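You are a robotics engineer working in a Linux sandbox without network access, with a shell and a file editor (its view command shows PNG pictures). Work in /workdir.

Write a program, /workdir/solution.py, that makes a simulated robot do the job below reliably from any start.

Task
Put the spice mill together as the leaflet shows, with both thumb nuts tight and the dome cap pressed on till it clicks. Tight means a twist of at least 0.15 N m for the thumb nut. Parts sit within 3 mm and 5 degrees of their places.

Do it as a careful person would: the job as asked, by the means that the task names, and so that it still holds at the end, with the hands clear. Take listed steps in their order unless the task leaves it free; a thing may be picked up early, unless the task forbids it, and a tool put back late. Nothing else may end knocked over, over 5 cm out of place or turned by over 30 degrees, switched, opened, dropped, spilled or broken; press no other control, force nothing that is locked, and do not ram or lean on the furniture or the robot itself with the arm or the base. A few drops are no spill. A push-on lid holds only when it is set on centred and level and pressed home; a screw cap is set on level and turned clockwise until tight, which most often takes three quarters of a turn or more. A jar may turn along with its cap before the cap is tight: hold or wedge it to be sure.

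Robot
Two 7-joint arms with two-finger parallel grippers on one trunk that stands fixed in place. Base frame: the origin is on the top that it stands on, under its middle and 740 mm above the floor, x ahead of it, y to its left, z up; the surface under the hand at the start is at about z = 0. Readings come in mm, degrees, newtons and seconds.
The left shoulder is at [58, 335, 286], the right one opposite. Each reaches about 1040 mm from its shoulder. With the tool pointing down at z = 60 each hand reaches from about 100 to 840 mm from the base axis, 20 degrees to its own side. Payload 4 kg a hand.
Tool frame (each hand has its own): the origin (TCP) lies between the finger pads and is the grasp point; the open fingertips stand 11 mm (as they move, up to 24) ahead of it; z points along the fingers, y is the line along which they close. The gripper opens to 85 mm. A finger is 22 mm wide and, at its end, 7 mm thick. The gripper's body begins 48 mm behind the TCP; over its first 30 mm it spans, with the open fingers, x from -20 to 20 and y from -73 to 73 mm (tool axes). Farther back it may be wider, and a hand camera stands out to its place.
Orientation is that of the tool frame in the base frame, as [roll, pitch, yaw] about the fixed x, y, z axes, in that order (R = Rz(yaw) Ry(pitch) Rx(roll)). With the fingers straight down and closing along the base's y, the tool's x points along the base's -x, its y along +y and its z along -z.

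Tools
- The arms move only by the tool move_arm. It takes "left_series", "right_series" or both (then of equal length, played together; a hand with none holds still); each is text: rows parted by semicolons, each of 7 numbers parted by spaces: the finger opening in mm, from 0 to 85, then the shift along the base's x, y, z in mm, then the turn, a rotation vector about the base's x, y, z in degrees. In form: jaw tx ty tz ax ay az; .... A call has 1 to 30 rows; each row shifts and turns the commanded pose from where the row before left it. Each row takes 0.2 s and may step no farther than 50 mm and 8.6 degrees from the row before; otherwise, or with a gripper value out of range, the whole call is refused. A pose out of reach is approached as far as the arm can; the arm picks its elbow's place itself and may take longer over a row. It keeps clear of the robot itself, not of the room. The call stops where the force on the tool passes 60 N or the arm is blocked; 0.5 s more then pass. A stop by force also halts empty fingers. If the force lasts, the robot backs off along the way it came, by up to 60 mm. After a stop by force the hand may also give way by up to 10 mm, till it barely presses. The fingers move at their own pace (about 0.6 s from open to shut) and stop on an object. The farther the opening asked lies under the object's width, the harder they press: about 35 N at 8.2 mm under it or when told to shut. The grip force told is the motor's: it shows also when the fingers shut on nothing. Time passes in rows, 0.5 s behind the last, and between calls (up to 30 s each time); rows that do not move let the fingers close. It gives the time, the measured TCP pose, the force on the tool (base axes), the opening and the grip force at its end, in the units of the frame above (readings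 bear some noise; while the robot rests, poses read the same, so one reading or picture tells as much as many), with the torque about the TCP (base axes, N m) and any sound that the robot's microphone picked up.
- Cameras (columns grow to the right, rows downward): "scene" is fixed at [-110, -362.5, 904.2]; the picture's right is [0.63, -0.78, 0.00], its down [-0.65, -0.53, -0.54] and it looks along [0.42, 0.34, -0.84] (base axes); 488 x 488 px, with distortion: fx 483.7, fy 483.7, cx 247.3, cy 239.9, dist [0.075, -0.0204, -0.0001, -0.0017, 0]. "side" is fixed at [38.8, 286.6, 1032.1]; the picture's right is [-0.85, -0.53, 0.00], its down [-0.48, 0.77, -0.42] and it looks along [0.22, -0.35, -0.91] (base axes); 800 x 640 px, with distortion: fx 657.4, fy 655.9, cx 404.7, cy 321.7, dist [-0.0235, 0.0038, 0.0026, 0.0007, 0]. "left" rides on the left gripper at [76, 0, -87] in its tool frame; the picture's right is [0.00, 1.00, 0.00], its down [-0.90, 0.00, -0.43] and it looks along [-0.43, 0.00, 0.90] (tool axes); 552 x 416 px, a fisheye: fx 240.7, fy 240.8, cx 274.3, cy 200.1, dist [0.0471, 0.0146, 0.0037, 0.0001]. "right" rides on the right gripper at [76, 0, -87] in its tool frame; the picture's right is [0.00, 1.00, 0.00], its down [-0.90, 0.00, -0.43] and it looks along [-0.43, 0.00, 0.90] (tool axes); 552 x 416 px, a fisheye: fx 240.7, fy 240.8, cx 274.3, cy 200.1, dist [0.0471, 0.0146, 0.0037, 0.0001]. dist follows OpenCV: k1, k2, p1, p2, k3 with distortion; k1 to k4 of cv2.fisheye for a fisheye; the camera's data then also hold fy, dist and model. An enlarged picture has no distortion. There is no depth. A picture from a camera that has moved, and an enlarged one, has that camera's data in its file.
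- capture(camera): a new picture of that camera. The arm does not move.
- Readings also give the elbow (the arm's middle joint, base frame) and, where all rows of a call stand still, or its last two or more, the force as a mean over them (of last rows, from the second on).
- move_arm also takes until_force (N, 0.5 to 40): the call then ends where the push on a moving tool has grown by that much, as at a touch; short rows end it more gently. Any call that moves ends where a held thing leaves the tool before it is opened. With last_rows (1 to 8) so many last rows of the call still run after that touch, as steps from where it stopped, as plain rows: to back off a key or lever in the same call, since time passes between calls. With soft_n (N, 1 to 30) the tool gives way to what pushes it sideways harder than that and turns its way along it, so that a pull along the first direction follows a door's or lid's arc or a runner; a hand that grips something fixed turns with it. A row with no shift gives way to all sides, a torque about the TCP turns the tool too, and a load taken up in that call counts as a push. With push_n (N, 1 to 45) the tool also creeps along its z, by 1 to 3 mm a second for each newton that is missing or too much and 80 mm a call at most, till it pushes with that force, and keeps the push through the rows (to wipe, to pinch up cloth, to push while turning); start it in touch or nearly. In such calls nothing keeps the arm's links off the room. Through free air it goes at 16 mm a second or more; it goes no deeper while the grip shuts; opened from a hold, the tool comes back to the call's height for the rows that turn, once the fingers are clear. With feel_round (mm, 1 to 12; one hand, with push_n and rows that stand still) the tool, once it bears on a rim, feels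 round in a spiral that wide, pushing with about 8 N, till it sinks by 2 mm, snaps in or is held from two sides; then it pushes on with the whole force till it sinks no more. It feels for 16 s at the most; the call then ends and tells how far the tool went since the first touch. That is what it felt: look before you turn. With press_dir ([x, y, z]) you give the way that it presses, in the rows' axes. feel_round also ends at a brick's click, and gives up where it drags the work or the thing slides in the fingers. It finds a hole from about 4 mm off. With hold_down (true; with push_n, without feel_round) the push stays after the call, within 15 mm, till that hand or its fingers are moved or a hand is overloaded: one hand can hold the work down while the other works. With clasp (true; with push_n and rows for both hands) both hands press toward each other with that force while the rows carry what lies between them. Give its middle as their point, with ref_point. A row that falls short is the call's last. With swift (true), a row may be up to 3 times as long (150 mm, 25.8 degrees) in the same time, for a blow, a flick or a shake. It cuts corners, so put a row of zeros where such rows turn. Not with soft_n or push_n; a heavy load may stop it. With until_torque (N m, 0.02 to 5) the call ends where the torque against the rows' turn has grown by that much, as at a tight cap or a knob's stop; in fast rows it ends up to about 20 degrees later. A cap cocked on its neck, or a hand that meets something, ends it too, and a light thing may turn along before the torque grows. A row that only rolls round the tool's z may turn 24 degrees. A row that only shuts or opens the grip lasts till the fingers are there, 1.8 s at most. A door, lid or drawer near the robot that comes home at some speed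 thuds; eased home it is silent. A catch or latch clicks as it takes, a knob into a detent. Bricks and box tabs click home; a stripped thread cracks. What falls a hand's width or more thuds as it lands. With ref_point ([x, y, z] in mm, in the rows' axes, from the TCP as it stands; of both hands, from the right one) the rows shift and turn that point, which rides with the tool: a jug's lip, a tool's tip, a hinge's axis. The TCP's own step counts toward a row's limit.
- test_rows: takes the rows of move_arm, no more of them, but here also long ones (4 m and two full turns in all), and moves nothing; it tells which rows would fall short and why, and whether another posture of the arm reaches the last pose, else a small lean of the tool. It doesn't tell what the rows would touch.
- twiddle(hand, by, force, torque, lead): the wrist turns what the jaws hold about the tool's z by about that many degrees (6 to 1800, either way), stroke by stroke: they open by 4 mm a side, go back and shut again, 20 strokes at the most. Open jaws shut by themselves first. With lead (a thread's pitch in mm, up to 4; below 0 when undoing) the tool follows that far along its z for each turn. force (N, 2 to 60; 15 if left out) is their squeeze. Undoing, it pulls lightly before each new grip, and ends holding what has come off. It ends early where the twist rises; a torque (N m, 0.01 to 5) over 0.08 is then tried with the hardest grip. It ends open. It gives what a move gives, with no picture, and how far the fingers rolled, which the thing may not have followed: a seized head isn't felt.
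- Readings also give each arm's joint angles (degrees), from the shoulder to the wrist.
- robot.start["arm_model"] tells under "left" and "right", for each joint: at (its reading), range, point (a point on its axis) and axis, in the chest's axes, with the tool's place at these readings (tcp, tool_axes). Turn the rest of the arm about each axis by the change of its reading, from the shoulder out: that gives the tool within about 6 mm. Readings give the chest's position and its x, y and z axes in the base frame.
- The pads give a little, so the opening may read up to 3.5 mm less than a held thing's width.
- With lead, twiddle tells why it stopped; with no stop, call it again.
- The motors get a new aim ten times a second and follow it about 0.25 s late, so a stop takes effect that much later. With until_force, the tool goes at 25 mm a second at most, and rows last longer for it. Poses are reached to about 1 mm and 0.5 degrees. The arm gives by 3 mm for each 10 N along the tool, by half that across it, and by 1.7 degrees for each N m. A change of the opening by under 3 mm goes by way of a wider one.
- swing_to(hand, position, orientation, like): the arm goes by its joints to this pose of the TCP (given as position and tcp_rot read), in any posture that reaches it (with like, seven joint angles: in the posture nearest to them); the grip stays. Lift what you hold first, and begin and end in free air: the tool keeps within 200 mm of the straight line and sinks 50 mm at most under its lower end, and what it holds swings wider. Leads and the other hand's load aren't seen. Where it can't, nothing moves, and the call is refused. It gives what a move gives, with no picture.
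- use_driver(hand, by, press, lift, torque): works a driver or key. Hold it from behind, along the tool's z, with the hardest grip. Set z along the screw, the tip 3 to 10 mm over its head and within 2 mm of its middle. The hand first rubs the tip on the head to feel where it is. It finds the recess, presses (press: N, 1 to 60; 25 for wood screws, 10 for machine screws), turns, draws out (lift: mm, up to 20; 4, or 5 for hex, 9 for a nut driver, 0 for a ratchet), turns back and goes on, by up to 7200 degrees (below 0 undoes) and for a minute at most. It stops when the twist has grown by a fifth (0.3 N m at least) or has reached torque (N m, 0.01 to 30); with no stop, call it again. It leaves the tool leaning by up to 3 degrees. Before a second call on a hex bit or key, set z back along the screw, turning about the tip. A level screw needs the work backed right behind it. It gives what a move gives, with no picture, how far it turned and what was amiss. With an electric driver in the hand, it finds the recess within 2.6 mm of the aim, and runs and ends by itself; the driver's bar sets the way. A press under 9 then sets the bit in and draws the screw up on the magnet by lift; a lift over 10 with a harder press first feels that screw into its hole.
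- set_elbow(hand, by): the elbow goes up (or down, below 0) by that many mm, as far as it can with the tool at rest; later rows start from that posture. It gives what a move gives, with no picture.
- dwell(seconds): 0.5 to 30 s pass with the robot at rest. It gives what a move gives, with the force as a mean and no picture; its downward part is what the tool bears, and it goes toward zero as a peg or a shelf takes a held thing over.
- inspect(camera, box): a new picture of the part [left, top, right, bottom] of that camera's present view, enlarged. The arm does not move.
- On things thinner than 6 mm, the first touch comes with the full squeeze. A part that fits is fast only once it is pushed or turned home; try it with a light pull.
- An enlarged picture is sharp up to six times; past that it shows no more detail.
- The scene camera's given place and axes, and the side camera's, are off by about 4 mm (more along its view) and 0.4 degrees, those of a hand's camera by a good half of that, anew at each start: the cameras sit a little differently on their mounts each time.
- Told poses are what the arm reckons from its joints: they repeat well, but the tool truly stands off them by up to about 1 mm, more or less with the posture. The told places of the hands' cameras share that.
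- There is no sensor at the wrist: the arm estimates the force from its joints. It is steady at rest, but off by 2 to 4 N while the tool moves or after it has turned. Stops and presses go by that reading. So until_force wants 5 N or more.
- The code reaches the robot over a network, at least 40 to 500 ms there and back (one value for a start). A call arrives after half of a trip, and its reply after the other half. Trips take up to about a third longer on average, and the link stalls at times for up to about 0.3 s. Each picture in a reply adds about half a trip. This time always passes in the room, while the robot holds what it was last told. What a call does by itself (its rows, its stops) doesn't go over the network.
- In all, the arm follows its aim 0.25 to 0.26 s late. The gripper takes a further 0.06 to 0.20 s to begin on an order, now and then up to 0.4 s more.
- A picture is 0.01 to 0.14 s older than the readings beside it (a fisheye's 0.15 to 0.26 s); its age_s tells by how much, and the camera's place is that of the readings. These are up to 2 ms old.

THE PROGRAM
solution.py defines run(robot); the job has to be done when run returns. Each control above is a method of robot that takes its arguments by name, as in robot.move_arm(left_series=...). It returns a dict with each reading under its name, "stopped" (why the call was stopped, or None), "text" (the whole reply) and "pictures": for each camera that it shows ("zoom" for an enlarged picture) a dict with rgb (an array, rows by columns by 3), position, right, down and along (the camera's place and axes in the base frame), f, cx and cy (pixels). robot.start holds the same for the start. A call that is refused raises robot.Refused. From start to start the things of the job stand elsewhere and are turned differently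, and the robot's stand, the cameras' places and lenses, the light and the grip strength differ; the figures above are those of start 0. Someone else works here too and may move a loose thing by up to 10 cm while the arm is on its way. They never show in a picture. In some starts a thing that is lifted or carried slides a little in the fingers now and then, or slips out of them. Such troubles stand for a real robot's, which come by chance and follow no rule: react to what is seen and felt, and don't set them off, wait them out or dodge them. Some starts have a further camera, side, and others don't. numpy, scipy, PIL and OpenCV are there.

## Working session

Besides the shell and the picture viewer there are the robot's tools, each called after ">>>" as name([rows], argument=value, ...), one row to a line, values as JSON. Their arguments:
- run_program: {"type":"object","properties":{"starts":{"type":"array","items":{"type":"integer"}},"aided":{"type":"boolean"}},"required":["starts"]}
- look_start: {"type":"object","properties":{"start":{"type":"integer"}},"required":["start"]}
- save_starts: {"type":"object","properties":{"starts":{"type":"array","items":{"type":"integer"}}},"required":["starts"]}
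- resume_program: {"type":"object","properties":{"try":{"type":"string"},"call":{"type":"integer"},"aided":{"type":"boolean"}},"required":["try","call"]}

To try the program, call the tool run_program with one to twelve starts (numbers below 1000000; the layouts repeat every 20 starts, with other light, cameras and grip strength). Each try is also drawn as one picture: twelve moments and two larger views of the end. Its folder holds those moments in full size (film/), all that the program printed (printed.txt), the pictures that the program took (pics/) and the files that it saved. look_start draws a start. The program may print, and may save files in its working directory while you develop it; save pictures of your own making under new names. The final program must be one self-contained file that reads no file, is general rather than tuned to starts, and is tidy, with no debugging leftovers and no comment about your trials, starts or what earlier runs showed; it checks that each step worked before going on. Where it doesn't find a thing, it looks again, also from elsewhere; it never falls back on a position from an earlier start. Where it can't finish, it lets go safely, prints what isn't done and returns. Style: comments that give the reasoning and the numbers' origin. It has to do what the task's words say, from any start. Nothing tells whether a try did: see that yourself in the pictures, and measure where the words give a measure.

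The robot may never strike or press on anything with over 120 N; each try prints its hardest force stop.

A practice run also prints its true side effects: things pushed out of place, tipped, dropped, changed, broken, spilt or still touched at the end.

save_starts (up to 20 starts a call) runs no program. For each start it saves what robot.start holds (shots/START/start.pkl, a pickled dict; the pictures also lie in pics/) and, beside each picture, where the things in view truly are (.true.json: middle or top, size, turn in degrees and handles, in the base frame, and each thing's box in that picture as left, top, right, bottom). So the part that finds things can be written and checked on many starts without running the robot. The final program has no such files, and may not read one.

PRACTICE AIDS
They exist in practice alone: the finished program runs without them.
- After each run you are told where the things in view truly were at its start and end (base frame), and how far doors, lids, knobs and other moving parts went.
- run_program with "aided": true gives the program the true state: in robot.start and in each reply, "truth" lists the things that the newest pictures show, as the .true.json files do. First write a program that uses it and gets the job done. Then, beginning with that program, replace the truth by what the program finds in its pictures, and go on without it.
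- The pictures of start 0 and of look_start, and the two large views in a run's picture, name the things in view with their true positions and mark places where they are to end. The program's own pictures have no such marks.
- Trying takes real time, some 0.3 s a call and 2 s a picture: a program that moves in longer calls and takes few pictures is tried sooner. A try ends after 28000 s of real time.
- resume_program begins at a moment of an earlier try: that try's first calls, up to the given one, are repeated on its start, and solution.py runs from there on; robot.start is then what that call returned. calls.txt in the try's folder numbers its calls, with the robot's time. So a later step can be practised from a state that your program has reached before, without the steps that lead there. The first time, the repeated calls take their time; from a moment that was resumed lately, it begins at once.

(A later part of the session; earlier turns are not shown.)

```bash
cd /workdir; cat src/10_geom.py src/20_shapes.py src/30_parts.py
```

```text
import collections
import contextlib
import functools
import itertools
import math
import operator

import cv2
import numpy as np
from scipy import ndimage
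from scipy.spatial import ConvexHull
from scipy.spatial.distance import cdist
from scipy.spatial.transform import Rotation

# ----------------------------------------------------------------------------
# Poses. Lengths are in mm and angles in degrees; a pose is a 4 x 4 matrix.
# ----------------------------------------------------------------------------

X, Y, Z = np.eye(3)
norm = np.linalg.norm
first, second = operator.itemgetter(0), operator.itemgetter(1)


def unit(v):
    return v / (norm(v, axis=-1, keepdims=True) + 1e-12)


def wrap(angle, period=360.0):
    return (angle + period / 2) % period - period / 2


def heading(v):
    return math.degrees(math.atan2(v[1], v[0]))


def angle_between(a, b):
    return math.degrees(math.acos(np.clip(unit(a) @ unit(b), -1, 1)))


def rotation(vector):
    return cv2.Rodrigues(np.radians(np.asarray(vector, float)))[0]


def rotation_vector(matrix):
    return Rotation.from_matrix(matrix[:3, :3]).as_rotvec(degrees=True)


def pose(position=(0, 0, 0), axes=np.eye(3)):
    T = np.eye(4)
    T[:3, :3], T[:3, 3] = axes[:3, :3], position
    return T


def shift(x=0.0, y=0.0, z=0.0):
    return pose((x, y, z))


def turn(x=0.0, y=0.0, z=0.0):
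    return pose(axes=rotation((x, y, z)))


def turn_about(point, vector):
    return pose(point) @ turn(*vector) @ pose(-np.asarray(point, float))


def inverse(T):
    return pose(-T[:3, :3].T @ T[:3, 3], T[:3, :3].T)


def apply(T, points):
    return np.asarray(points) @ T[:3, :3].T + T[:3, 3]


def tilt_of(T):
    return angle_between(T[:3, 2], Z)


def is_upright(T):
    return tilt_of(T) < 1


def around(point, radius):
    return np.asarray(point) + radius * np.vstack([np.eye(3), -np.eye(3)])


def step_between(A, B):
    """Shift and turn, in base axes, that lead from pose A to pose B."""
    return B[:3, 3] - A[:3, 3], rotation_vector(B[:3, :3] @ A[:3, :3].T)


def poses_between(A, B, mm, degrees):
    """Poses along the straight way from A (left out) to B, in steps of at most that size."""
    move, spin = step_between(A, B)
    n = max(1, math.ceil(norm(move) / mm), math.ceil(norm(spin) / degrees))
    return [pose(A[:3, 3] + move * k / n, rotation(spin * k / n) @ A[:3, :3]) for k in range(1, n + 1)]


# ----------------------------------------------------------------------------
# Shapes. One model of a thing serves for finding it and for keeping clear of it.
# ----------------------------------------------------------------------------

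def line(a, b, spacing):
    """Rows of (point, tangent) along a straight edge."""
    a, b = np.asarray(a, float), np.asarray(b, float)
    n = max(1, round(norm(b - a) / spacing))
    along = (np.arange(n)[:, None] + 0.5) / n
    return np.hstack([a + along * (b - a), np.tile(unit(b - a), (n, 1))])


def arc(centre, radius, spacing, start=0.0, span=360.0):
    """Rows of (point, tangent) along a level arc."""
    n = max(1, round(span / 30), round(math.radians(span) * radius / spacing))
    a = np.radians(start + span * (np.arange(n) + 0.5) / n)
    c, s, zero = np.cos(a), np.sin(a), np.zeros(n)
    return np.hstack([centre + radius * np.c_[c, s, zero], np.c_[-s, c, zero]])


def thinned(rows, most):
    return rows[np.linspace(0, len(rows) - 1, min(most, len(rows))).astype(int)]


def moved_edges(T, edges):
    return np.hstack([apply(T, edges[:, :3]), edges[:, 3:] @ T[:3, :3].T])


def lowest(shape, poses):
    """The height of a shape's lowest point, at one pose or at each of an array."""
    return (poses[..., 2, :3] @ shape.hull.T).min(-1) + poses[..., 2, 3]


class Lathe:
    """A body of revolution: (radius, height) pairs from the bottom up, about the z of `frame`."""

    def __init__(self, profile, stuff=None, frame=np.eye(4), smooth=()):
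        self.r, self.z = np.array(profile, float).T
        self.stuff, self.frame, self.back, self.smooth = stuff, frame, inverse(frame), smooth

    def distance(self, points):
        p = apply(self.back, points)
        z = p[..., 2]
        side = np.hypot(p[..., 0], p[..., 1]) - np.interp(z, self.z, self.r)
        return np.maximum(side, np.maximum(self.z[0] - z, z - self.z[-1]))

    def edges(self, spacing):
        rims = [arc(z * Z, r, spacing) for k, (r, z) in enumerate(zip(self.r, self.z)) if k not in self.smooth]
        return moved_edges(self.frame, np.vstack(rims + [np.zeros((0, 6))]))

    def limbs(self, eye, spacing):
        """The lines along which sight rays from `eye` graze the body."""
        e = apply(self.back, eye)
        lines = [np.zeros((0, 6))]
        for r0, z0, r1, z1 in zip(self.r, self.z, self.r[1:], self.z[1:]):
            if z1 - z0 < 1.2:
                continue
            cosine = (r0 + (r1 - r0) * (e[2] - z0) / (z1 - z0)) / (math.hypot(e[0], e[1]) + 1e-9)
            if abs(cosine) < 1:
                for sign in (-1, 1):
                    a = math.atan2(e[1], e[0]) + sign * math.acos(cosine)
                    out = np.array([math.cos(a), math.sin(a), 0])
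                    lines.append(line(r0 * out + z0 * Z, r1 * out + z1 * Z, spacing))
        return moved_edges(self.frame, np.vstack(lines))

    def skin(self, spacing):
        section = np.c_[np.r_[0, self.r, 0], np.zeros(len(self.r) + 2), np.r_[self.z[0], self.z, self.z[-1]]]
        rings = np.vstack([line(a, b, spacing) for a, b in zip(section, section[1:])])
        return apply(self.frame, np.vstack([arc(z * Z, r, spacing)[:, :3] for r, z in rings[:, [0, 2]]]))


class Block:
    """A block given by its x, y and z ranges; its upright edges may be rounded."""

    def __init__(self, x, y, z, stuff=None, corner=0.0):
        ranges = np.array([(-v, v) if np.isscalar(v) else sorted(v) for v in (x, y, z)], float)
        self.mid, self.half = ranges.mean(1), np.ptp(ranges, axis=1) / 2
        self.stuff, self.corner = stuff, corner
        self.signs = np.array([(1, 1, 0), (-1, 1, 0), (-1, -1, 0), (1, -1, 0)])
        self.hubs = self.mid + self.signs * (self.half - corner)

    def distance(self, points):
        d = np.abs(points - self.mid) - self.half
        dx, dy = d[..., 0] + self.corner, d[..., 1] + self.corner
        side = np.hypot(np.maximum(dx, 0), np.maximum(dy, 0)) + np.minimum(np.maximum(dx, dy), 0)
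        return np.maximum(side - self.corner, d[..., 2])

    def girdle(self, height, spacing):
        pieces = []
        for k, out in enumerate((Y, -X, -Y, X)):
            offset = self.corner * out + height * Z
            pieces.append(line(self.hubs[k] + offset, self.hubs[(k + 1) % 4] + offset, spacing))
            if self.corner:
                pieces.append(arc(self.hubs[k] + height * Z, self.corner, spacing, 90 * k, 90))
        return np.vstack(pieces)

    def edges(self, spacing):
        return np.vstack([self.girdle(sign * self.half[2], spacing) for sign in (-1, 1)])

    def limbs(self, eye, spacing):
        lines = [np.zeros((0, 6))]
        for hub, sign in zip(self.hubs, self.signs):
            across = unit(np.array([hub[1] - eye[1], eye[0] - hub[0], 0]))
            grazed = [out for out in (across, -across) if (out * sign >= 0).all()] if self.corner else [across]
            for out in grazed:
                foot = hub + self.corner * out
                lines.append(line(foot - self.half[2] * Z, foot + self.half[2] * Z, spacing))
        return np.vstack(lines)

    def skin(self, spacing):
        xs, ys, zs = (line(-h * X, h * X, spacing)[:, 0] for h in self.half)
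        faces = self.mid + np.array(list(itertools.product(xs, ys, (-self.half[2], self.half[2]))))
        return np.vstack([faces] + [self.girdle(z, spacing)[:, :3] for z in zs])


class Shape:
    """Solids less cuts, with points sampled on its edges and on its skin."""

    def __init__(self, solids, cuts=(), spacing=1.0):
        self.solids, self.cuts, self.spacing = list(solids), list(cuts), spacing
        edges = np.vstack([body.edges(spacing) for body in self.solids + self.cuts])
        self.edges = edges[np.abs(self.distance(edges[:, :3])) < 0.2]
        skins = [(body.skin(2 * spacing), body.stuff) for body in self.solids + self.cuts]
        skin = np.vstack([points for points, _ in skins])
        stuff = np.concatenate([[name or ""] * len(points) for points, name in skins])
        on_surface = np.abs(self.distance(skin)) < 0.05
        self.skin, self.stuff = skin[on_surface], stuff[on_surface]
        self.lumps = [np.vstack([body.skin(2 * spacing), body.edges(spacing / 3)[:, :3]]) for body in self.solids]
        points = np.vstack([self.edges[:, :3], self.skin])
        self.cloud = points[np.unique(points // 4, axis=0, return_index=True)[1]]
        self.hull = points[ConvexHull(points).vertices]
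        self.low, self.high = points.min(0), points.max(0)
        self.centre = (self.low + self.high) / 2
        self.radius = norm(points - self.centre, axis=1).max()

    def distance(self, points):
        d = np.min([body.distance(points) for body in self.solids], axis=0)
        for cut in self.cuts:
            d = np.maximum(d, -cut.distance(points))
        return d

    def hides(self, points, eye, margin=-0.1):
        """Which points this shape hides from the eye (all in its own frame): walk along each sight ray."""
        ray = unit(eye - points)
        nearest = ((self.centre - points) * ray).sum(1)
        miss = norm(points + nearest[:, None] * ray - self.centre, axis=1)
        half = np.sqrt(np.maximum((self.radius + 2) ** 2 - miss ** 2, 0))
        enter = np.maximum(nearest - half, 0.4)
        leave = np.minimum(nearest + half, norm(eye - points, axis=1) - 25)  # short of the camera's own housing
        hidden = leave > enter
        if hidden.any():
            walk = enter[hidden, None] + (leave - enter)[hidden, None] * np.linspace(0, 1, 36) ** 1.5
            probes = points[hidden, None] + walk[..., None] * ray[hidden, None]
            hidden[hidden] = self.distance(probes).min(1) < margin
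        return hidden

    def outline(self, eye, most=900):
        """Rows of (point, tangent) of the edges that show from `eye`."""
        limbs = np.vstack([body.limbs(eye, self.spacing) for body in self.solids + self.cuts
                           if body in self.solids or isinstance(body, Block)])
        edges = thinned(np.vstack([self.edges, limbs[np.abs(self.distance(limbs[:, :3])) < 0.2]]), most)
        return edges[~self.hides(edges[:, :3], eye)]


# ----------------------------------------------------------------------------
# The mill's parts and the gripper. All sizes are measured on enlarged pictures.
# Each part's origin is in its underside, on the axis by which it is fitted.
# ----------------------------------------------------------------------------

POST_X = 42.0


def bore(radius, bottom, top, x=0.0, y=0.0, stuff=None):
    return Lathe([(radius, bottom - 0.1), (radius, top + 0.1)], stuff, shift(x, y))


def tube(outer, inner, height, spacing):
    """A steel tube with 0.6 mm chamfers."""
    return Shape([Lathe([(outer - 0.6, 0), (outer, 0.6), (outer, height - 0.6), (outer - 0.6, height)], "steel")],
                 [Lathe([(inner + 0.6, -0.1), (inner, 0.6), (inner, height - 0.6), (inner + 0.6, height + 0.1)])],
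                 spacing)


SHAPES = {
    "box": Shape(
        [Block(65, 56, (0, 8.5), "walnut", 2), Block(55, 46, (12, 52), "walnut"), Block(57, 48, (52, 59), "walnut", 5)]
        + [Lathe([(6, 59), (6, 104.7), (2.4, 104.7), (2.4, 123), (1.7, 124)], None, shift(x), smooth=[3])
           for x in (-POST_X, POST_X)],
        [Block(30, (-46.1, 34), (11, 46.3)), bore(22.6, 52.1, 59, stuff="walnut"), bore(3.5, 46, 52),
         bore(4, 46, 52, y=11.5), bore(4, 46, 52, y=-11.5)], 2.0),
    "drawer": Shape(  # its walls are 32 mm high but rounded, so their outline shows lower
        [Block(27, (-25.5, 52.5), (0, 30.6), "beech", 1), Block(29, (-33.5, -25.5), (0, 35.4), "beech", 1),
         Lathe([(5, 0), (3.8, 7.5), (8, 11), (8, 17), (6, 19)], "brass", shift(0, -33.5, 18) @ turn(x=90), [4])],
        [Block(23, (-21.5, 48.5), (4, 30.7), "beech")], 2.0),
    "ring": tube(22, 14.5, 20, 1.2),
    "spindle": Shape(
        [Lathe([(2, 0), (3, 1), (3, 5), (13.5, 5), (13.5, 9), (7, 24)], "steel", smooth=[4]),
         Lathe([(4, 24), (4, 90), (3.7, 99), (2.2, 99), (2.2, 107), (1.3, 108)], smooth=[2, 4])],
        spacing=0.8),
    "hopper": Shape(
        [Lathe([(27, 0), (27, 13), (29, 22), (29, 45)], "brass", smooth=[1, 2])],
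        [Lathe([(22.5, -0.1), (22.5, 44), (23.6, 45.1)], "brass")], 1.5),
    "bridge": Shape(
        [Block(52, 9, (0, 9), "black", 5)], [bore(4.4, 0, 9), bore(3, 0, 9, POST_X), bore(3, 0, 9, -POST_X)], 1.2),
    "nut": Shape(
        [Lathe([(6.1, 0), (6.7, 0.6), (6.7, 3), (11.2, 4.4), (11.8, 5), (11.8, 13.4), (11.2, 14)], "brass")],
        [Lathe([(3.2, -0.1), (2.5, 0.7), (2.5, 13.3), (3.2, 14.1)])], 0.7),
    "collar": tube(9, 4.4, 22, 0.6),
    "crank": Shape(
        [Block((-9, 71), 8, (0, 9), "black", 4),
         Lathe([(6, 9), (11, 23.5), (11.3, 32), (10, 35.8), (6.5, 38)], "walnut", shift(63.5), smooth=[1, 2, 3, 4])],
        [Block(3.35, 3.35, (-0.1, 9.1))], 1.0),
    "cap": Shape(
        [Lathe([(8.4, 0), (9, 0.6), (9, 8.3), (9, 11.6), (4.5, 17)], "brass")],
        [Lathe([(3.3, -0.1), (2.6, 0.6), (2.6, 8.3)])], 0.6),
    "holder": Shape([Block(30, 30, (0, 16), "beech", 6)], [bore(3.4, 8, 16)], 1.5),
}

# The spindle counts as round until the crank has to go on its square.
SQUARE = Shape([Lathe([(4, 89), (4, 90)], smooth=[0]), Block(2.85, 2.85, (90, 99)),
                Lathe([(2.2, 99), (2.2, 107), (1.3, 108)], smooth=[1])], spacing=0.4)

# The ways in which a part can lie on the table, as turns from upright, nearest to upright first.
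RESTS = {
    "box": [],
    "holder": [],
    "drawer": [(-90, 0, 0), (0, 90, 0), (0, -90, 0), (183, 0, 0)],
    "ring": [(90, 0, 0)],
    "spindle": [(96.5, 0, 0), (88, 0, 0)],  # with its tip on the table, or on a ledge
    "hopper": [(90, 0, 0), (180, 0, 0)],
    "bridge": [(90, 0, 0)],
    "nut": [(40, 0, 0), (90, 0, 0), (180, 0, 0)],
    "collar": [(90, 0, 0)],
    "crank": [(82, 0, 0), (-82, 0, 0)],
    "cap": [(90, 0, 0), (125, 0, 0), (180, 0, 0)],
}
# The least turn about its own z after which a part looks the same; 0 for round ones.
PERIOD = {"box": 360, "drawer": 360, "crank": 360, "bridge": 180, "holder": 90}
ALIKE_UPSIDE_DOWN = ("ring", "bridge", "collar")

# The trunk with its leaning mast and the arms' columns; the leaflet, an A3 board leaning back over its foot.
TRUNK = Shape([Lathe([(47, 0), (47, 50), (36, 50), (36, 90)]), Block((-112, 72), 30, (90, 112)),
               Lathe([(19, 0), (19, 350)], None, shift(z=112) @ turn(y=-14))], spacing=5)
COLUMN = Shape([Lathe([(48, 0), (48, 330)])], spacing=7)
LEAFLET = [(Shape([Block((0, 193), 210, (0, 3))], spacing=8), np.eye(4)),
           (Shape([Block((0, 297), 210, (-3, 0))], spacing=6), shift(z=3) @ turn(y=-62))]


def resting(name, lean=(0, 0, 0)):
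    """The pose of a part that lies on the table, turned by `lean`, with its middle over the origin."""
    points = apply(turn(*lean), SHAPES[name].hull)
    middle = apply(turn(*lean), SHAPES[name].centre)
    return shift(-middle[0], -middle[1], -points[:, 2].min()) @ turn(*lean)


def ways_to_lie(name, lean, spot, step=10):
    """The poses of a part that lies at a spot, turned every way that makes a difference."""
    period = PERIOD.get(name, step) if lean[0] % 180 == lean[1] == 0 else 360
    return [pose(spot) @ turn(z=yaw) @ resting(name, lean) for yaw in range(0, period, step)]


def play(name, T):
    """How far a lying part's pose may be off in each of its six freedoms; a fallen one may lean on something."""
    return [9, 9, 0, 0, 0, 9 * (name in PERIOD)] if is_upright(T) else [9, 9, 1.5, 4, 4, 9]


def fingertip(opening):
    """How far the fingertips stand ahead of the TCP: they swing on 57 mm links, from 11 (open) to 24 (shut)."""
    return 24.3 - 57 * (1 - math.sqrt(1 - ((opening / 2 - 5.7) / 57) ** 2))


@functools.cache
def hand_shape(opening):
    """The gripper, its camera and the arm's last link, in the tool frame."""
    tip, half = fingertip(opening), opening / 2
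    solids = [Block(25, 42, (-105, -48)), Block((-52, -25), 17, (-118, -80)), Block((35, 100), 14, (-143, -80)),
              Block((35, 80), 46, (-170, -143)), Lathe([(50, -350), (46, -143), (38, -143), (38, -100)])]
    for side in (1, -1):
        solids += [Block(x, (side * half, side * y), z) for x, y, z in (
            (11, half + 7.5, (tip - 37.5, tip)), (8, half + 13.5, (tip - 45, tip - 6.5)),
            (20, half + 33, (tip - 60, tip - 37.5)), (20, max(half + 33, 64), (-100, tip - 56)))]
    return Shape(solids, spacing=5)


def pad_strips(y, z):
    """The light strips that the finger pads show to the hand's camera."""
    return Shape([Block((10.99, 11), side * np.array(y), z) for side in (1, -1)], spacing=0.7)


OPEN = 85
PAD_STRIPS = {0: pad_strips((0.92, 5.65), (-13.0, 20.75)), OPEN: pad_strips((44.24, 49.37), (-26.0, 7.85))}
```

```bash
cd /workdir; cat src/40_view.py
```

```text
# ----------------------------------------------------------------------------
# Pictures, and fitting shapes to them.
# ----------------------------------------------------------------------------

# Mean and spread of each material's tone (see View) less the table's, over parts in many pictures.
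TONES = {
    "table": ((-0.1, 0, 0), (0.3, 0.035, 0.04)),
    "beech": ((-0.4, 0.14, -0.08), (0.4, 0.05, 0.06)),
    "black": ((-0.85, -0.14, 0.21), (0.35, 0.07, 0.08)),
    "brass": ((-0.4, 0.15, -0.38), (0.5, 0.09, 0.13)),
    "steel": ((-0.4, -0.06, 0.12), (0.5, 0.08, 0.11)),
    "walnut": ((-0.65, 0.31, 0.04), (0.4, 0.1, 0.06)),
}


def camera_pose(picture):
    axes = np.array([picture["right"], picture["down"], picture["along"]], float).T
    return pose(picture["position"], Rotation.from_matrix(axes).as_matrix())


def project(lens, camera, points):
    """Pixels of points, for the pinhole, radial and fisheye lens models."""
    x, y, z = np.moveaxis(apply(inverse(camera), points), -1, 0)
    if lens.get("model") == "fisheye":
        r = np.hypot(x, y) + 1e-9
        t = np.arctan2(r, z)
        gain = t * np.polyval([*lens["dist"][::-1], 1], t * t) / r
        u, v = x * gain, y * gain
    else:
        u, v = x / np.maximum(z, 1), y / np.maximum(z, 1)
        if lens.get("model") == "radial":
            k1, k2, p1, p2, k3 = lens["dist"]
            r2 = np.minimum(u * u + v * v, 2)
            gain = np.polyval([k3, k2, k1, 1], r2)
            u, v = (u * gain + 2 * p1 * u * v + p2 * (r2 + 2 * u * u),
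                    v * gain + 2 * p2 * u * v + p1 * (r2 + 2 * v * v))
    return np.stack([lens["f"] * u + lens["cx"], lens.get("fy", lens["f"]) * v + lens["cy"]], -1)


def sample(image, pixels):
    """Values of an image at an array of rows by columns of pixels."""
    pixels = np.clip(pixels, -1e4, 1e4).astype(np.float32)
    return cv2.remap(image, pixels[..., 0], pixels[..., 1], cv2.INTER_LINEAR, borderMode=cv2.BORDER_REPLICATE)


def doubled(normals):
    """Directions with their angles doubled, so that opposite ones agree."""
    nx, ny = normals.T
    return np.c_[nx * nx - ny * ny, 2 * nx * ny]


class View:
    """A picture with its camera, and the known bodies (shape, pose) that stand in its way."""

    def __init__(self, picture, camera=None, screens=(), table_tone=None):
        self.lens, self.rgb, self.screens = picture, np.asarray(picture["rgb"]), list(screens)
        self.table_tone = table_tone
        self.camera = camera_pose(picture) if camera is None else camera
        self.size = np.array(self.rgb.shape[1::-1])
        # Logarithms make contrasts independent of the light; the offset keeps the grain of black parts down.
        r, g, b = np.moveaxis(np.log(self.rgb.astype(np.float32) + 12), -1, 0)
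        self.tone = np.dstack([(r + g + b) / 3, 1.5 * (r - g), b - g])

    @property
    def eye(self):
        return self.camera[:3, 3]

    def project(self, points):
        return project(self.lens, self.camera, points)

    def shows(self, pixels, border=3):
        return ((pixels >= border) & (pixels < self.size - border)).all(-1)

    def slope(self, point, directions):
        """Pixels per mm as the point moves along each of the directions (one column each)."""
        return (self.project(point + np.asarray(directions)) - self.project(point)).T

    def scale(self, point):
        """Pixels per mm across the line of sight."""
        return np.linalg.svd(self.slope(point, np.eye(3)), compute_uv=False)[1]

    @functools.lru_cache(8)
    def blurred(self, sigma):
        return cv2.GaussianBlur(self.tone, (0, 0), sigma)

    @functools.lru_cache(8)
    def likeness(self, stuff):
        """For each pixel, the chance that it shows this material and not the table or anything else."""
        def density(name):
            mean, spread = np.float32(TONES[name])
            return np.exp(-0.5 * (((self.blurred(1.2) - self.table_tone - mean) / spread) ** 2).sum(-1))
        own = density(stuff)
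        return own / (own + 0.02 + (0 if stuff == "table" else 3 * density("table")))

    @functools.lru_cache(8)
    def grain(self, sigma):
        """Cosine and sine of twice the direction across the edge at each pixel; near zero where there is none."""
        dx, dy = (cv2.Sobel(self.blurred(sigma), -1, *order, scale=2.5 * sigma / 8) for order in ((1, 0), (0, 1)))
        field = np.dstack([(dx * dx - dy * dy).sum(-1), (2 * dx * dy).sum(-1)])
        return field / (norm(field, axis=-1, keepdims=True) + 0.15 ** 2)

    def covered(self):
        """The pixels that the known bodies cover, with a fringe for their shadows."""
        mask = np.zeros(self.rgb.shape[:2], np.uint8)
        for shape, T in self.screens:
            for lump in shape.lumps:
                points = apply(T, lump)
                ahead = points[apply(inverse(self.camera), points)[:, 2] > 20]
                if len(ahead):
                    cv2.fillConvexPoly(mask, cv2.convexHull(self.project(ahead).round().astype(np.int32)), 1)
        return cv2.dilate(mask, np.ones((7, 7))) > 0

    def screened(self, points):
        hidden = np.zeros(len(points), bool)
        for shape, T in self.screens:
            back = inverse(T)
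            hidden |= shape.hides(apply(back, points), apply(back, self.eye), margin=0.2)
        return hidden

    def outline(self, shape, T, most=900):
        """The shape's edges that this picture shows, in the shape's own frame."""
        edges = shape.outline(apply(inverse(T), self.eye), most)
        points = apply(T, edges[:, :3])
        return edges[self.shows(self.project(points)) & ~self.screened(points)]

    def faces(self, shape, T, most):
        """Points of the shape's skin that face this camera, in the base frame, and their materials."""
        mirrors_table = (shape.stuff == "steel") & (shape.distance(shape.skin + T[2, :3]) < 0.5)  # it doesn't face up
        some = thinned(np.flatnonzero((shape.stuff != "") & ~mirrors_table), most)
        some = some[~shape.hides(shape.skin[some], apply(inverse(T), self.eye))]
        return apply(T, shape.skin[some]), shape.stuff[some]

    def colour_match(self, pixels, stuffs):
        """For each row of pixels, how well they show the materials that they should."""
        return sum(sample(self.likeness(stuff), pixels[:, stuffs == stuff]).sum(1)
                   for stuff in set(stuffs)) / max(len(stuffs), 1) + np.zeros(len(pixels))

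    def trace(self, edges):
        """Pixels and unit normals of edges given in the base frame."""
        pixels = self.project(edges[:, :3])
        along = unit(self.project(edges[:, :3] + 0.05 * edges[:, 3:]) - pixels)
        return pixels, np.c_[-along[:, 1], along[:, 0]]

    def nearest_edges(self, pixels, normals, reach):
        """Offset along each normal to the likeliest edge within `reach` pixels, and its sureness (0 to 1)."""
        sigma = min(3, max(1, round(reach / 5)))
        offsets = np.arange(-math.ceil(2 * reach) - 3, math.ceil(2 * reach) + 4) / 2
        profile = sample(self.blurred(sigma), pixels[:, None] + offsets[:, None] * normals[:, None])
        # Times 2.5 sigma, the gradient's peak is the height of the step that made it.
        step = norm(profile[:, 4:] - profile[:, :-4], axis=2) / 2 * 2.5 * math.hypot(sigma, 1)
        before, here, after, offsets = step[:, :-2], step[:, 1:-1], step[:, 2:], offsets[3:-3]
        sure = np.clip((here - 0.05) / 0.12, 0, 1) * ((here >= before) & (here > after))
        best = np.arange(len(pixels)), np.argmax(sure * here ** 0.25 * np.exp(-(offsets / reach) ** 2), axis=1)
        bend = np.minimum(before[best] - 2 * here[best] + after[best], -1e-6)
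        return offsets[best[1]] + np.clip(0.25 * (before[best] - after[best]) / bend, -0.25, 0.25), sure[best]


def fit(sights, T, frame, spread, reach):
    """Refine a pose by laying shapes' outlines on the edges in pictures; `sights` holds (view, shape) pairs.

    The pose may shift along and turn about the axes of `frame` by about `spread` (three mm, three degrees).
    Edges are sought `reach` mm away at first, then ever nearer. Also gives the share of the outline that was found.
    """
    def moved(x):
        return frame @ shift(*x[:3]) @ turn(*x[3:]) @ inverse(frame) @ T

    x, stiffness = np.zeros(6), np.diag(1 / np.maximum(spread, 1e-3) ** 2)
    scales = [view.scale(apply(T, shape.centre)) for view, shape in sights]
    for stage, share in enumerate((1, 0.7, 0.5, 0.3, 0.15, 0, 0)):
        if stage % 3 == 0:
            outlines = [view.outline(shape, moved(x)) for view, shape in sights]
        rows = []
        for (view, _), edges, scale in zip(sights, outlines, scales):
            if len(edges) < 12:
                return T, 0.0
            near = max(reach * share, 0.6, 3 / scale)
            pixels, normals = view.trace(moved_edges(moved(x), edges))
            offsets, sure = view.nearest_edges(pixels, normals, near * scale)
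            slopes = [((view.project(apply(moved(x + dx), edges[:, :3])) - pixels) * normals).sum(1) / scale / 0.01
                      for dx in 0.01 * np.eye(6)]
            rows.append(np.c_[offsets / scale, sure, np.full(len(sure), near), np.transpose(slopes)])
        rows = np.vstack(rows)
        (offsets, sure, near), slopes, step = rows[:, :3].T, rows[:, 3:], np.zeros(6)
        for _ in range(5):
            agree = sure / (1 + ((offsets - slopes @ step) / (0.6 * near)) ** 2) ** 2
            # Errors along an outline hang together, so all of it counts as 20 independent points.
            weighted = slopes.T * agree * 20 / len(rows) / (0.3 * near) ** 2
            step = np.linalg.solve(weighted @ slopes + stiffness, weighted @ offsets - stiffness @ x)
        x = x + step
    return moved(x), float(np.mean(sure * (np.abs(offsets) < 0.7 * near)))


def search(view, shape, poses, reach):
    """Slide each pose over the level by up to `reach` mm; the best matches of edges and colour, best first."""
    breadth = norm((apply(poses[0], shape.hull) - apply(poses[0], shape.centre))[:, :2], axis=1).max()
    blur = max(0.7, breadth / 20, reach / 100)
    steps = np.arange(-reach, reach + 1, 1.4 * blur)
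    grid = np.float32(list(itertools.product(steps, steps)))
    grain = view.grain(round(max(1.0, blur * view.scale(apply(poses[0], shape.centre))), 1))

    def slid(points, slides):
        pixels = view.project(points)
        slopes = np.float32([view.project(points + axis) - pixels for axis in (X, Y)])
        return np.float32(pixels) + np.tensordot(slides, slopes, 1)

    def scores(edges, points, stuffs, slides):
        field = sample(grain, slid(edges[:, :3], slides)).reshape(len(slides), -1)
        return (field @ np.float32(doubled(view.trace(edges)[1])).ravel() / len(edges)
                + 0.4 * view.colour_match(slid(points, slides), stuffs))

    matches = []
    for T in poses:
        points, stuffs = view.faces(shape, T, 80)
        edges = moved_edges(T, shape.outline(apply(inverse(T), view.eye), 160))
        slides = grid[np.argsort(-scores(thinned(edges, 24), thinned(points, 10), thinned(stuffs, 10), grid))[:400]]
        score = scores(edges, points, stuffs, slides)
        for _ in range(3):
            best = slides[score.argmax()]
            matches.append((score.max(), shift(*best) @ T))
            score[norm(slides - best, axis=1) < 5 * blur] = -np.inf
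    return sorted((match for match in matches if match[0] > -np.inf), key=first, reverse=True)


def edge_matches(view, shape, T, most):
    """How well an edge runs along each point of the outline (-1 to 1), and the points in units of the blur used."""
    edges = moved_edges(T, view.outline(shape, T, most))
    if len(edges) < 30:
        return np.zeros(1), np.zeros((1, 2))
    pixels, normals = view.trace(edges)
    blur = round(max(1.2, view.scale(apply(T, shape.centre)) * (0.3 + shape.radius / 150)), 1)
    return (sample(view.grain(blur), pixels[None])[0] * doubled(normals)).sum(1), pixels / blur


def likelihood(view, shape, T):
    """How surely the picture shows the shape at that pose: fine edges in place, and the right colours."""
    points, stuffs = view.faces(shape, T, 200)
    seen = view.shows(view.project(points)) & ~view.screened(points)
    if seen.sum() <= len(seen) * (0.15 if shape is SHAPES["box"] else 0.4):
        return 0.0
    colour_match = view.colour_match(view.project(points[seen])[None], stuffs[seen])[0]
    # Small shapes match by chance more easily than large ones.
    return edge_matches(view, shape, T, 400)[0].mean() * math.sqrt(colour_match) + 0.1 * math.log(shape.radius / 15)


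def evidence(view, shape, T):
    """The length of edge that a pose explains. This tells a nut upside down, which shows all that an upright one does."""
    matches, points = edge_matches(view, shape, T, 1500)
    return ((matches - 0.15) / (cdist(points, points) < 4).sum(1)).sum()


def recognise(view, name, poses, reach):
    """The likelihood and the pose of a part that lies within `reach` mm of one of the poses."""
    shape, found = SHAPES[name], []
    for _, T in search(view, shape, poses, reach)[:3]:
        T, _ = fit([(view, shape)], T, pose(apply(T, shape.centre)), play(name, T), 1 + shape.radius / 12)
        found.append((likelihood(view, shape, T) + 0.1 * is_upright(T), T))
    return max(found, key=first)
```

```bash
cd /workdir; cat src/50_arm.py src/60_room.py
```

```text
# ----------------------------------------------------------------------------
# One arm: its kinematics, its moves and its camera.
# ----------------------------------------------------------------------------

WRIST_TO_TCP = 309.5
SPANS = (262, 718)  # the elbow's range puts the wrist 245 to 735 mm from the shoulder
TALLEST = 175.0  # mm; no loose thing stands higher than the finished mill
CRUISE = TALLEST + 35  # the TCP's height for an empty hand on its way
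TOUCH = 6.0  # N; the force estimate is off by up to 4 N while the arm moves


class Setback(Exception):
    """Something didn't go as planned; the step is begun again from what can be seen."""


def downward(x, y, z, yaw=0.0):
    """The tool pointing straight down, its camera side toward `yaw`."""
    return shift(x, y, z) @ turn(z=yaw) @ turn(x=180)


def yaw_of(tools):
    """The `yaw` of tool poses, once they are leant back to point straight down."""
    return np.degrees(np.arctan2(tools[..., 1, 0] + tools[..., 0, 1], tools[..., 0, 0] - tools[..., 1, 1]))


class Arm:
    def __init__(self, robot, side, last_seen):
        self.robot, self.side, self.last_seen = robot, side, last_seen
        model = robot.start["arm_model"][side]
        chest = pose(robot.start["chest position"], np.array(robot.start["chest axes"]).T)
        self.joint_points = apply(chest, model["point"])
        self.joint_axes = unit(np.array(model["axis"]) @ chest[:3, :3].T)
        self.joint_zero, self.limits = np.array(model["at"]), np.array(model["range"])
        self.tool_zero = chest @ pose(model["tcp"], Rotation.from_matrix(np.array(model["tool_axes"]).T).as_matrix())
        self.heard_click = False
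        self.read(robot.start)
        self.aim, self.jaw = self.tool.copy(), self.opening
        self.lens = robot.start["pictures"][side]
        self.mount = inverse(self.tool) @ camera_pose(self.lens)
        self.table_tone = None
        self.load = None
        self.shoulder = np.r_[self.joint_points[0, :2], chest[2, 3]]
        self.sense = np.sign(self.joint_axes[0, 2])  # the two arms' roll joints count opposite ways
        self.set_home(370, 0, 330)

    def set_home(self, ahead, aside, height):
        """Home is where the arm waits: ahead of the shoulder, with the elbow up and every roll joint in mid range."""
        azimuth = heading((ahead, aside))
        self.home = downward(self.shoulder[0] + ahead, self.shoulder[1] + aside, height, azimuth)
        self.home_joints = self.follow(np.array([self.sense * azimuth, 10, 0, 90, 0, 80, 0]), self.home)

    def read(self, reply):
        self.tool = pose(reply[self.side + "_position"],
                         Rotation.from_euler("xyz", reply[self.side + "_tcp_rot"], degrees=True).as_matrix())
        self.joints = np.array(reply[self.side + "_joint angles"])
        self.width = reply[self.side + "_grip_width"]
        self.opening = int(np.clip(round(self.width), 0, OPEN))

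    def call(self, control, **arguments):
        try:
            reply = getattr(self.robot, control)(**arguments)
        except self.robot.Refused as refusal:
            raise Setback(f"{control} was refused: {refusal}") from refusal
        self.read(reply)
        self.heard_click |= "snap" in reply["text"]
        return reply

    def forward(self, joints):
        """The tool's pose, and a point and an axis for each joint."""
        R, t, points, axes = np.eye(3), np.zeros(3), np.empty((7, 3)), np.empty((7, 3))
        for k, angle in enumerate(joints - self.joint_zero):
            points[k], axes[k] = R @ self.joint_points[k] + t, R @ self.joint_axes[k]
            Q = rotation(axes[k] * angle)
            R, t = Q @ R, Q @ (t - points[k]) + points[k]
        return pose(t, R) @ self.tool_zero, points, axes

    def follow(self, joints, target):
        """The joints at a nearby pose. Like the robot's own controller, this takes the least joint motion."""
        for _ in range(8):
            tool, points, axes = self.forward(joints)
            move, spin = step_between(tool, target)
            if norm(move) < 1 and norm(spin) < 0.3:
                return joints
            jacobian = np.vstack([np.cross(axes, tool[:3, 3] - points).T / 1000, axes.T])
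            error = np.r_[move / 1000, np.radians(spin)]
            joints = joints + np.degrees(jacobian.T @ np.linalg.solve(jacobian @ jacobian.T + 1e-6 * np.eye(6), error))
        return None

    def links(self, joints):
        """Points along the upper arm, the forearm and the hand."""
        tool, points, _ = self.forward(joints)
        knots = [self.shoulder, points[3], apply(tool, -WRIST_TO_TCP * Z), apply(tool, -120 * Z)]
        return np.vstack([np.linspace(a, b, 8) for a, b in zip(knots, knots[1:])])

    def span(self, tools):
        """From the shoulder to the wrist, for an array of tool poses."""
        return tools[..., :3, 3] - WRIST_TO_TCP * tools[..., :3, 2] - self.shoulder

    def strain(self, tools):
        """A cost for an array of tool poses: small for an easy posture, infinite for one out of reach."""
        span = self.span(tools)
        length = norm(span, axis=-1)
        tilt = np.degrees(np.arccos(np.clip(-tools[..., 2, 2], -1, 1)))
        roll = np.abs(wrap(yaw_of(tools) - np.degrees(np.arctan2(span[..., 1], span[..., 0]))))
        cost = (tilt / 12) ** 2 + (roll / 80) ** 2 + ((length - 480) / 190) ** 4
        return np.where((length > SPANS[0]) & (length < SPANS[1] - 15) & (tilt < 58) & (roll < 150), cost, np.inf)

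    def move(self, *targets, jaw=None, speed=160, rest=0, **options):
        """Go straight from target to target at `speed` mm a second. True if a stop that was asked for ended it."""
        self.jaw = self.jaw if jaw is None else jaw
        poses = [self.aim]
        for target in targets or [self.aim]:
            poses += poses_between(poses[-1], target, speed * 0.2, 8.4)
        poses += poses[-1:] * rest
        for k in range(0, len(poses) - 1, 30):
            some = poses[k:k + 31]
            rows = [np.r_[self.jaw, np.concatenate(step_between(a, b))] for a, b in zip(some, some[1:])]
            series = "; ".join(" ".join(f"{value:.3f}" for value in row) for row in rows)
            reply = self.call("move_arm", **{self.side + "_series": series}, **options)
            stopped, short = reply["stopped"], "out of reach" in reply["text"]
            self.aim = self.tool.copy() if stopped or short else some[-1]
            if self.load and self.width < max(1.5, self.load.width - 7):
                name, self.load = self.load.name, None
                self.last_seen[name] = self.tool[:3, 3] * (1, 1, 0)
                raise Setback(f"the {name} slipped out of the fingers")
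            if stopped and "as was asked" in stopped:
                return True
            if stopped or short:
                raise Setback(f"the {self.side} arm didn't get there: {stopped or 'out of reach'}")
        return False

    def creep(self, target, jaw=None):
        """Go to a pose in free air, feeling the way in case something has been put there."""
        if self.move(target, jaw=jaw, speed=40, rest=1, until_force=2 * TOUCH):
            raise Setback(f"the {self.side} hand met something on its way")

    def swing_home(self):
        """Go home by the joints, which also undoes the twist that the elbow gathers over many moves."""
        self.call("swing_to", hand=self.side, position=self.home[:3, 3].tolist(),
                  orientation=[180, 0, float(yaw_of(self.home))], like=self.home_joints.tolist())
        self.aim = self.home.copy()

    def twiddle(self, degrees, **options):
        """Turn what is between the fingers clockwise. Gives how far they went till the torque came, if it did."""
        reply = self.call("twiddle", hand=self.side, by=degrees, **options)
        self.aim, self.jaw = self.tool.copy(), self.opening
        return reply["fingers rolled"] if "rose to the torque" in reply["text"] else np.inf

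    def zoom(self, points):
        """An enlarged picture that holds the points. Under 92 pixels a box shows no more detail."""
        pixels = project(self.lens, self.tool @ self.mount, points)
        size = np.array(np.shape(self.lens["rgb"])[1::-1])
        half = min(max(np.ptp(pixels, axis=0).max() / 2, 46), size.min() / 2)
        middle = np.clip((pixels.min(0) + pixels.max(0)) / 2, half, size - half)
        box = [int(round(v)) for v in (*(middle - half), *(middle + half))]
        return self.robot.inspect(camera=self.side, box=box)["pictures"]["zoom"]

    def calibrate(self):
        """The camera sits some millimetres off its told place; the finger pads in its view tell by how much."""
        sights = []
        for opening, strips in PAD_STRIPS.items():
            self.move(jaw=opening, rest=3)
            sights.append((View(self.zoom(apply(self.tool, 1.3 * strips.hull)), self.mount), strips))
        T, found = np.eye(4), 0.0
        for start in (shift(x, y) for x in (0, -3, 3) for y in (0, -2.5, 2.5)):
            T, found = max((T, found), fit(sights, start, self.mount, [3, 3, 4, 0.3, 0.3, 0.3], 3), key=second)
        self.mount = inverse(fit(sights, T, self.mount, [9, 9, 9, 0.6, 0.6, 0.6], 1)[0]) @ self.mount


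# ----------------------------------------------------------------------------
# The table: what is known to be where, and how to get about between it.
# ----------------------------------------------------------------------------

WHEREVER_THE_BOX_IS = Shape([Lathe([(170, 0), (170, TALLEST)])], spacing=8)  # once it has been moved by up to 10 cm


class Thing:
    """A part and its pose: in the base frame when loose, in the box's when fitted, in the tool's when held."""

    def __init__(self, name, T, width=None):
        self.name, self.shape, self.pose, self.width = name, SHAPES[name], T, width

    @property
    def middle(self):
        return apply(self.pose, self.shape.centre)

    def covers(self, point):
        """Whether the point lies within the thing's outline, seen from above."""
        sides = ConvexHull(apply(self.pose, self.shape.hull)[:, :2]).equations
        return (sides @ (point[0], point[1], 1)).max() < 0


class Room:
    def __init__(self, robot):
        self.last_seen, self.failed_picks = {}, []
        self.arms = [Arm(robot, side, self.last_seen) for side in ("left", "right")]
        self.fixtures = [(TRUNK, np.eye(4))] + [(COLUMN, shift(*arm.shoulder[:2])) for arm in self.arms]
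        self.table = np.array([(-200.0, -800.0), (900.0, 800.0)])  # two corners; walls stand behind it and to its left
        self.leaflet, self.loose, self.fitted = None, [], []
        self.front_known = self.box_moved = False

    def known(self, name):
        return next((thing for thing in self.loose if thing.name == name), None)

    def on_mill(self, name, x=0.0):
        return next((thing for thing in self.fitted if thing.name == name and abs(thing.pose[0, 3] - x) < 9), None)

    @property
    def box(self):
        return self.known("box")

    def other(self, arm):
        return self.arms[arm is self.arms[0]]

    def bodies(self, without=()):
        bodies = self.fixtures + [(thing.shape, thing.pose) for thing in self.loose if thing not in without]
        return bodies + [(thing.shape, self.box.pose @ thing.pose) for thing in self.fitted
                         if self.box and thing not in without]

    def screens(self, arm, without=()):
        """All that may stand in the way of that arm's camera."""
        screens = self.bodies(without) + [(hand_shape(a.opening), a.tool) for a in self.arms]
        if arm.load and arm.load not in without:
            screens.append((arm.load.shape, arm.tool @ arm.load.pose))
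        return screens

    def look(self, arm, points, without=()):
        return View(arm.zoom(points), arm.tool @ arm.mount, self.screens(arm, without), arm.table_tone)


class Space:
    """What one arm has to keep clear of, while the other one waits at home."""

    def __init__(self, room, arm, without=()):
        other = room.other(arm)
        self.arm, self.walls, self.other_links = arm, room.table[1], other.links(other.home_joints)
        self.columns = [arm.shoulder[:2], other.shoulder[:2]]
        bodies = room.bodies(without) + [(hand_shape(OPEN), other.home)]
        if room.box_moved:
            bodies.append((WHEREVER_THE_BOX_IS, room.box.pose))
        self.cloud = np.vstack([apply(T, shape.cloud) for shape, T in bodies])

    def gap(self, shape, T):
        """The distance (up to 30 mm) from a body to the nearest thing other than the table."""
        near = self.cloud[((self.cloud - apply(T, shape.centre)) ** 2).sum(1) < (shape.radius + 30) ** 2]
        near = apply(inverse(T), near)
        near = near[((near > shape.low - 30) & (near < shape.high + 30)).all(1)]
        to_wall = (self.walls - apply(T, shape.hull)[:, :2].max(0)).min()
        return min(30, to_wall, shape.distance(near).min() if len(near) else 30)

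    def is_free(self, tool, opening, load, margin):
        """Whether the hand and its load keep that margin to everything, the table included."""
        bodies = [(hand_shape(round(opening)), tool)] + ([(load.shape, tool @ load.pose)] if load else [])
        return all(min(apply(T, shape.hull)[:, 2].min(), self.gap(shape, T)) >= margin for shape, T in bodies)

    def walk(self, joints, poses):
        """The joints after going through the poses, or None if a joint, a wall or the other arm is in the way."""
        arm = self.arm
        for a, b in zip([arm.forward(joints)[0]] + poses, poses):
            for T in poses_between(a, b, 45, 12):
                joints = arm.follow(joints, T)
                if joints is None or (joints < arm.limits[:, 0] + 2).any() or (joints > arm.limits[:, 1] - 2).any():
                    return None
                links = arm.links(joints)  # they are about 100 mm thick
                if (links[:, :2] > self.walls - 75).any() or cdist(links, self.other_links).min() < 115:
                    return None
        return joints

    def reaches(self, tool, opening):
        """Whether the arm gets there from home, coming down from above."""
        arm = self.arm
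        if cdist(apply(tool, hand_shape(opening).hull)[:, :2], self.columns).min() < 70:
            return False  # the robot keeps its hands some 20 mm off the arms' columns
        way = self.sweep(arm.home_joints, arm.home, tool, max(tool[2, 3] + 20, CRUISE), 60)
        return self.walk(arm.home_joints, way + [tool]) is not None

    def sweep(self, joints, start, end, level, step):
        """Tool poses that sweep round the arm's column, at that level if in reach, without winding up the wrist."""
        arm = self.arm

        def polar(T, near_roll):
            out, yaw = T[:3, 3] - arm.shoulder, yaw_of(T)
            lean = rotation_vector(T @ inverse(downward(0, 0, 0, yaw)))
            yaw = heading(arm.span(T)) + near_roll + wrap(yaw - heading(arm.span(T)) - near_roll)
            return np.r_[norm(out[:2]), heading(out), yaw, lean]

        a, b = polar(start, arm.sense * joints[6]), polar(end, 0)
        length = max(math.hypot(b[0] - a[0], math.radians(b[1] - a[1]) * max(a[0], b[0])), 2 * norm(b[2:] - a[2:]))
        poses = []
        for radius, azimuth, yaw, *lean in np.linspace(a, b, math.ceil(length / step) + 2):
            T = pose(arm.shoulder + radius * rotation(azimuth * Z) @ X) @ turn(*lean) @ downward(0, 0, 0, yaw)
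            span = arm.span(T)
            low, high = T[2, 3] - span[2] + np.sqrt(np.maximum(np.square(SPANS) - span[:2] @ span[:2], 0))
            T[2, 3] = min(max(level, low) if norm(span[:2]) < SPANS[0] else level, high)
            poses.append(T)
        return poses

    def route(self, joints, start, end, opening, load=None):
        """The sweep from start to end, lifted over whatever stands between."""
        # A part is carried no higher than it must be; an empty hand stays above all that may have been moved.
        level, step, poses = max(min(start[2, 3], end[2, 3]), 0 if load else CRUISE), 16, []
        for T in self.sweep(joints, start, end, level, step):
            lifted = (shift(z=up) @ T for up in [*range(0, 420 - int(T[2, 3]), 10), *range(-10, -100, -10)])
            poses.append(next((U for U in lifted if self.is_free(U, opening, load, 18)), T))
        heights, along = np.array([T[2, 3] for T in poses]), step * np.arange(len(poses))
        heights[[0, -1]] = np.maximum(heights[[0, -1]], (start[2, 3], end[2, 3]))
        ramped = (heights - np.maximum(np.abs(along[:, None] - along) - step, 0)).max(1)
        return [shift(z=z - T[2, 3]) @ T for z, T in zip(ramped, poses)] + [end]

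    def vantage(self, tool, thing, opening, load):
        """A free pose, turned like `tool` if that can be, with the camera as straight over the thing as it can be.

        Seen from straight above and with the same turn of the hand, errors of height and of the mount drop out.
        """
        level = downward(0, 0, 0, yaw_of(tool))
        points = thinned(apply(thing.pose, thing.shape.cloud), 40)
        for axes, aside, back, up in itertools.product((level, tool), (0, 110, -110), (0, 35, 70), (200, 235, 270, 310)):
            eye = thing.middle + level[:3, :3] @ (back, aside, -up)
            T = pose(eye - axes[:3, :3] @ self.arm.mount[:3, 3], axes)
            sight = apply(inverse(T @ self.arm.mount), thing.middle)
            in_view = -0.7 < sight[1] / sight[2] < 0 < sight[2]  # between the picture's top and the fingertips
            if load:
                to_load = inverse(T @ load.pose)
                in_view &= load.shape.hides(apply(to_load, points), apply(to_load, eye)).mean() < 0.3
            if in_view and self.arm.strain(T) < np.inf and self.is_free(T, opening, load, 20) and self.reaches(T, opening):
                return T
        return tool @ shift(z=-110)


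def go(room, arm, target, jaw=None):
    """Take a hand, with what it holds, to a pose in free air. The other arm is sent home first."""
    go_home(room, room.other(arm))
    space, opening = Space(room, arm), max(arm.opening, jaw or 0)
    straight = poses_between(arm.aim, target, 10, 5)
    if (len(straight) < 18 and space.walk(arm.joints, [target]) is not None
            and all(space.is_free(T, jaw or arm.opening, arm.load, 6) for T in straight[:-1])):
        arm.creep(target, jaw)
        return
    poses = space.route(arm.joints, arm.aim, target, opening, arm.load)
    if space.walk(arm.joints, poses) is None:
        go_home(room, arm)
        poses = space.route(arm.joints, arm.aim, target, opening, arm.load)
        if space.walk(arm.joints, poses) is None:
            raise Setback(f"the {arm.side} arm has no way there")
    bottom = lowest(arm.load.shape, target @ arm.load.pose) if arm.load else lowest(hand_shape(0), target)
    wary = np.clip(TALLEST - bottom, 0, max(poses[-2][2, 3] - target[2, 3], 0))
    arm.move(*poses[:-2:2], poses[-2], shift(z=wary) @ target, jaw=jaw, rest=int(wary == 0))
    if wary:
        arm.creep(target)


def go_home(room, arm):
    if norm(arm.aim - arm.home) > 0.01:
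        space = Space(room, arm)
        poses = space.route(arm.joints, arm.aim, arm.home, arm.opening, arm.load)
        if space.walk(arm.joints, poses) is None:
            arm.move(shift(z=max(0, CRUISE + 60 - arm.aim[2, 3])) @ arm.aim)  # a swing may sink by 50 mm
        else:
            arm.move(*poses[:-1:2], arm.home)
        if np.abs(arm.joints - arm.home_joints).max() > 6:
            arm.swing_home()


def hover_over(room, spot, height, yaws=range(0, 360, 30)):
    """Bring a hand, and so its camera, over a spot: the one that holds something, else the one with the easier way."""
    options = []
    for arm, yaw, up in itertools.product([arm for arm in room.arms if arm.load] or room.arms, yaws, (0, 70)):
        T = downward(spot[0], spot[1], height + up, yaw)
        options.append((arm.strain(T) + norm(T - arm.aim) / 200 + up / 20, arm, T))
    spaces = {arm: Space(room, arm) for arm in room.arms}
    for cost, arm, T in sorted(options, key=first):
        opening = arm.opening if arm.load else OPEN
        if cost < np.inf and spaces[arm].is_free(T, opening, arm.load, 20) and spaces[arm].reaches(T, opening):
            try:
                go(room, arm, T, jaw=None if arm.load else OPEN)
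                return arm
            except Setback:
                break
    return None
```

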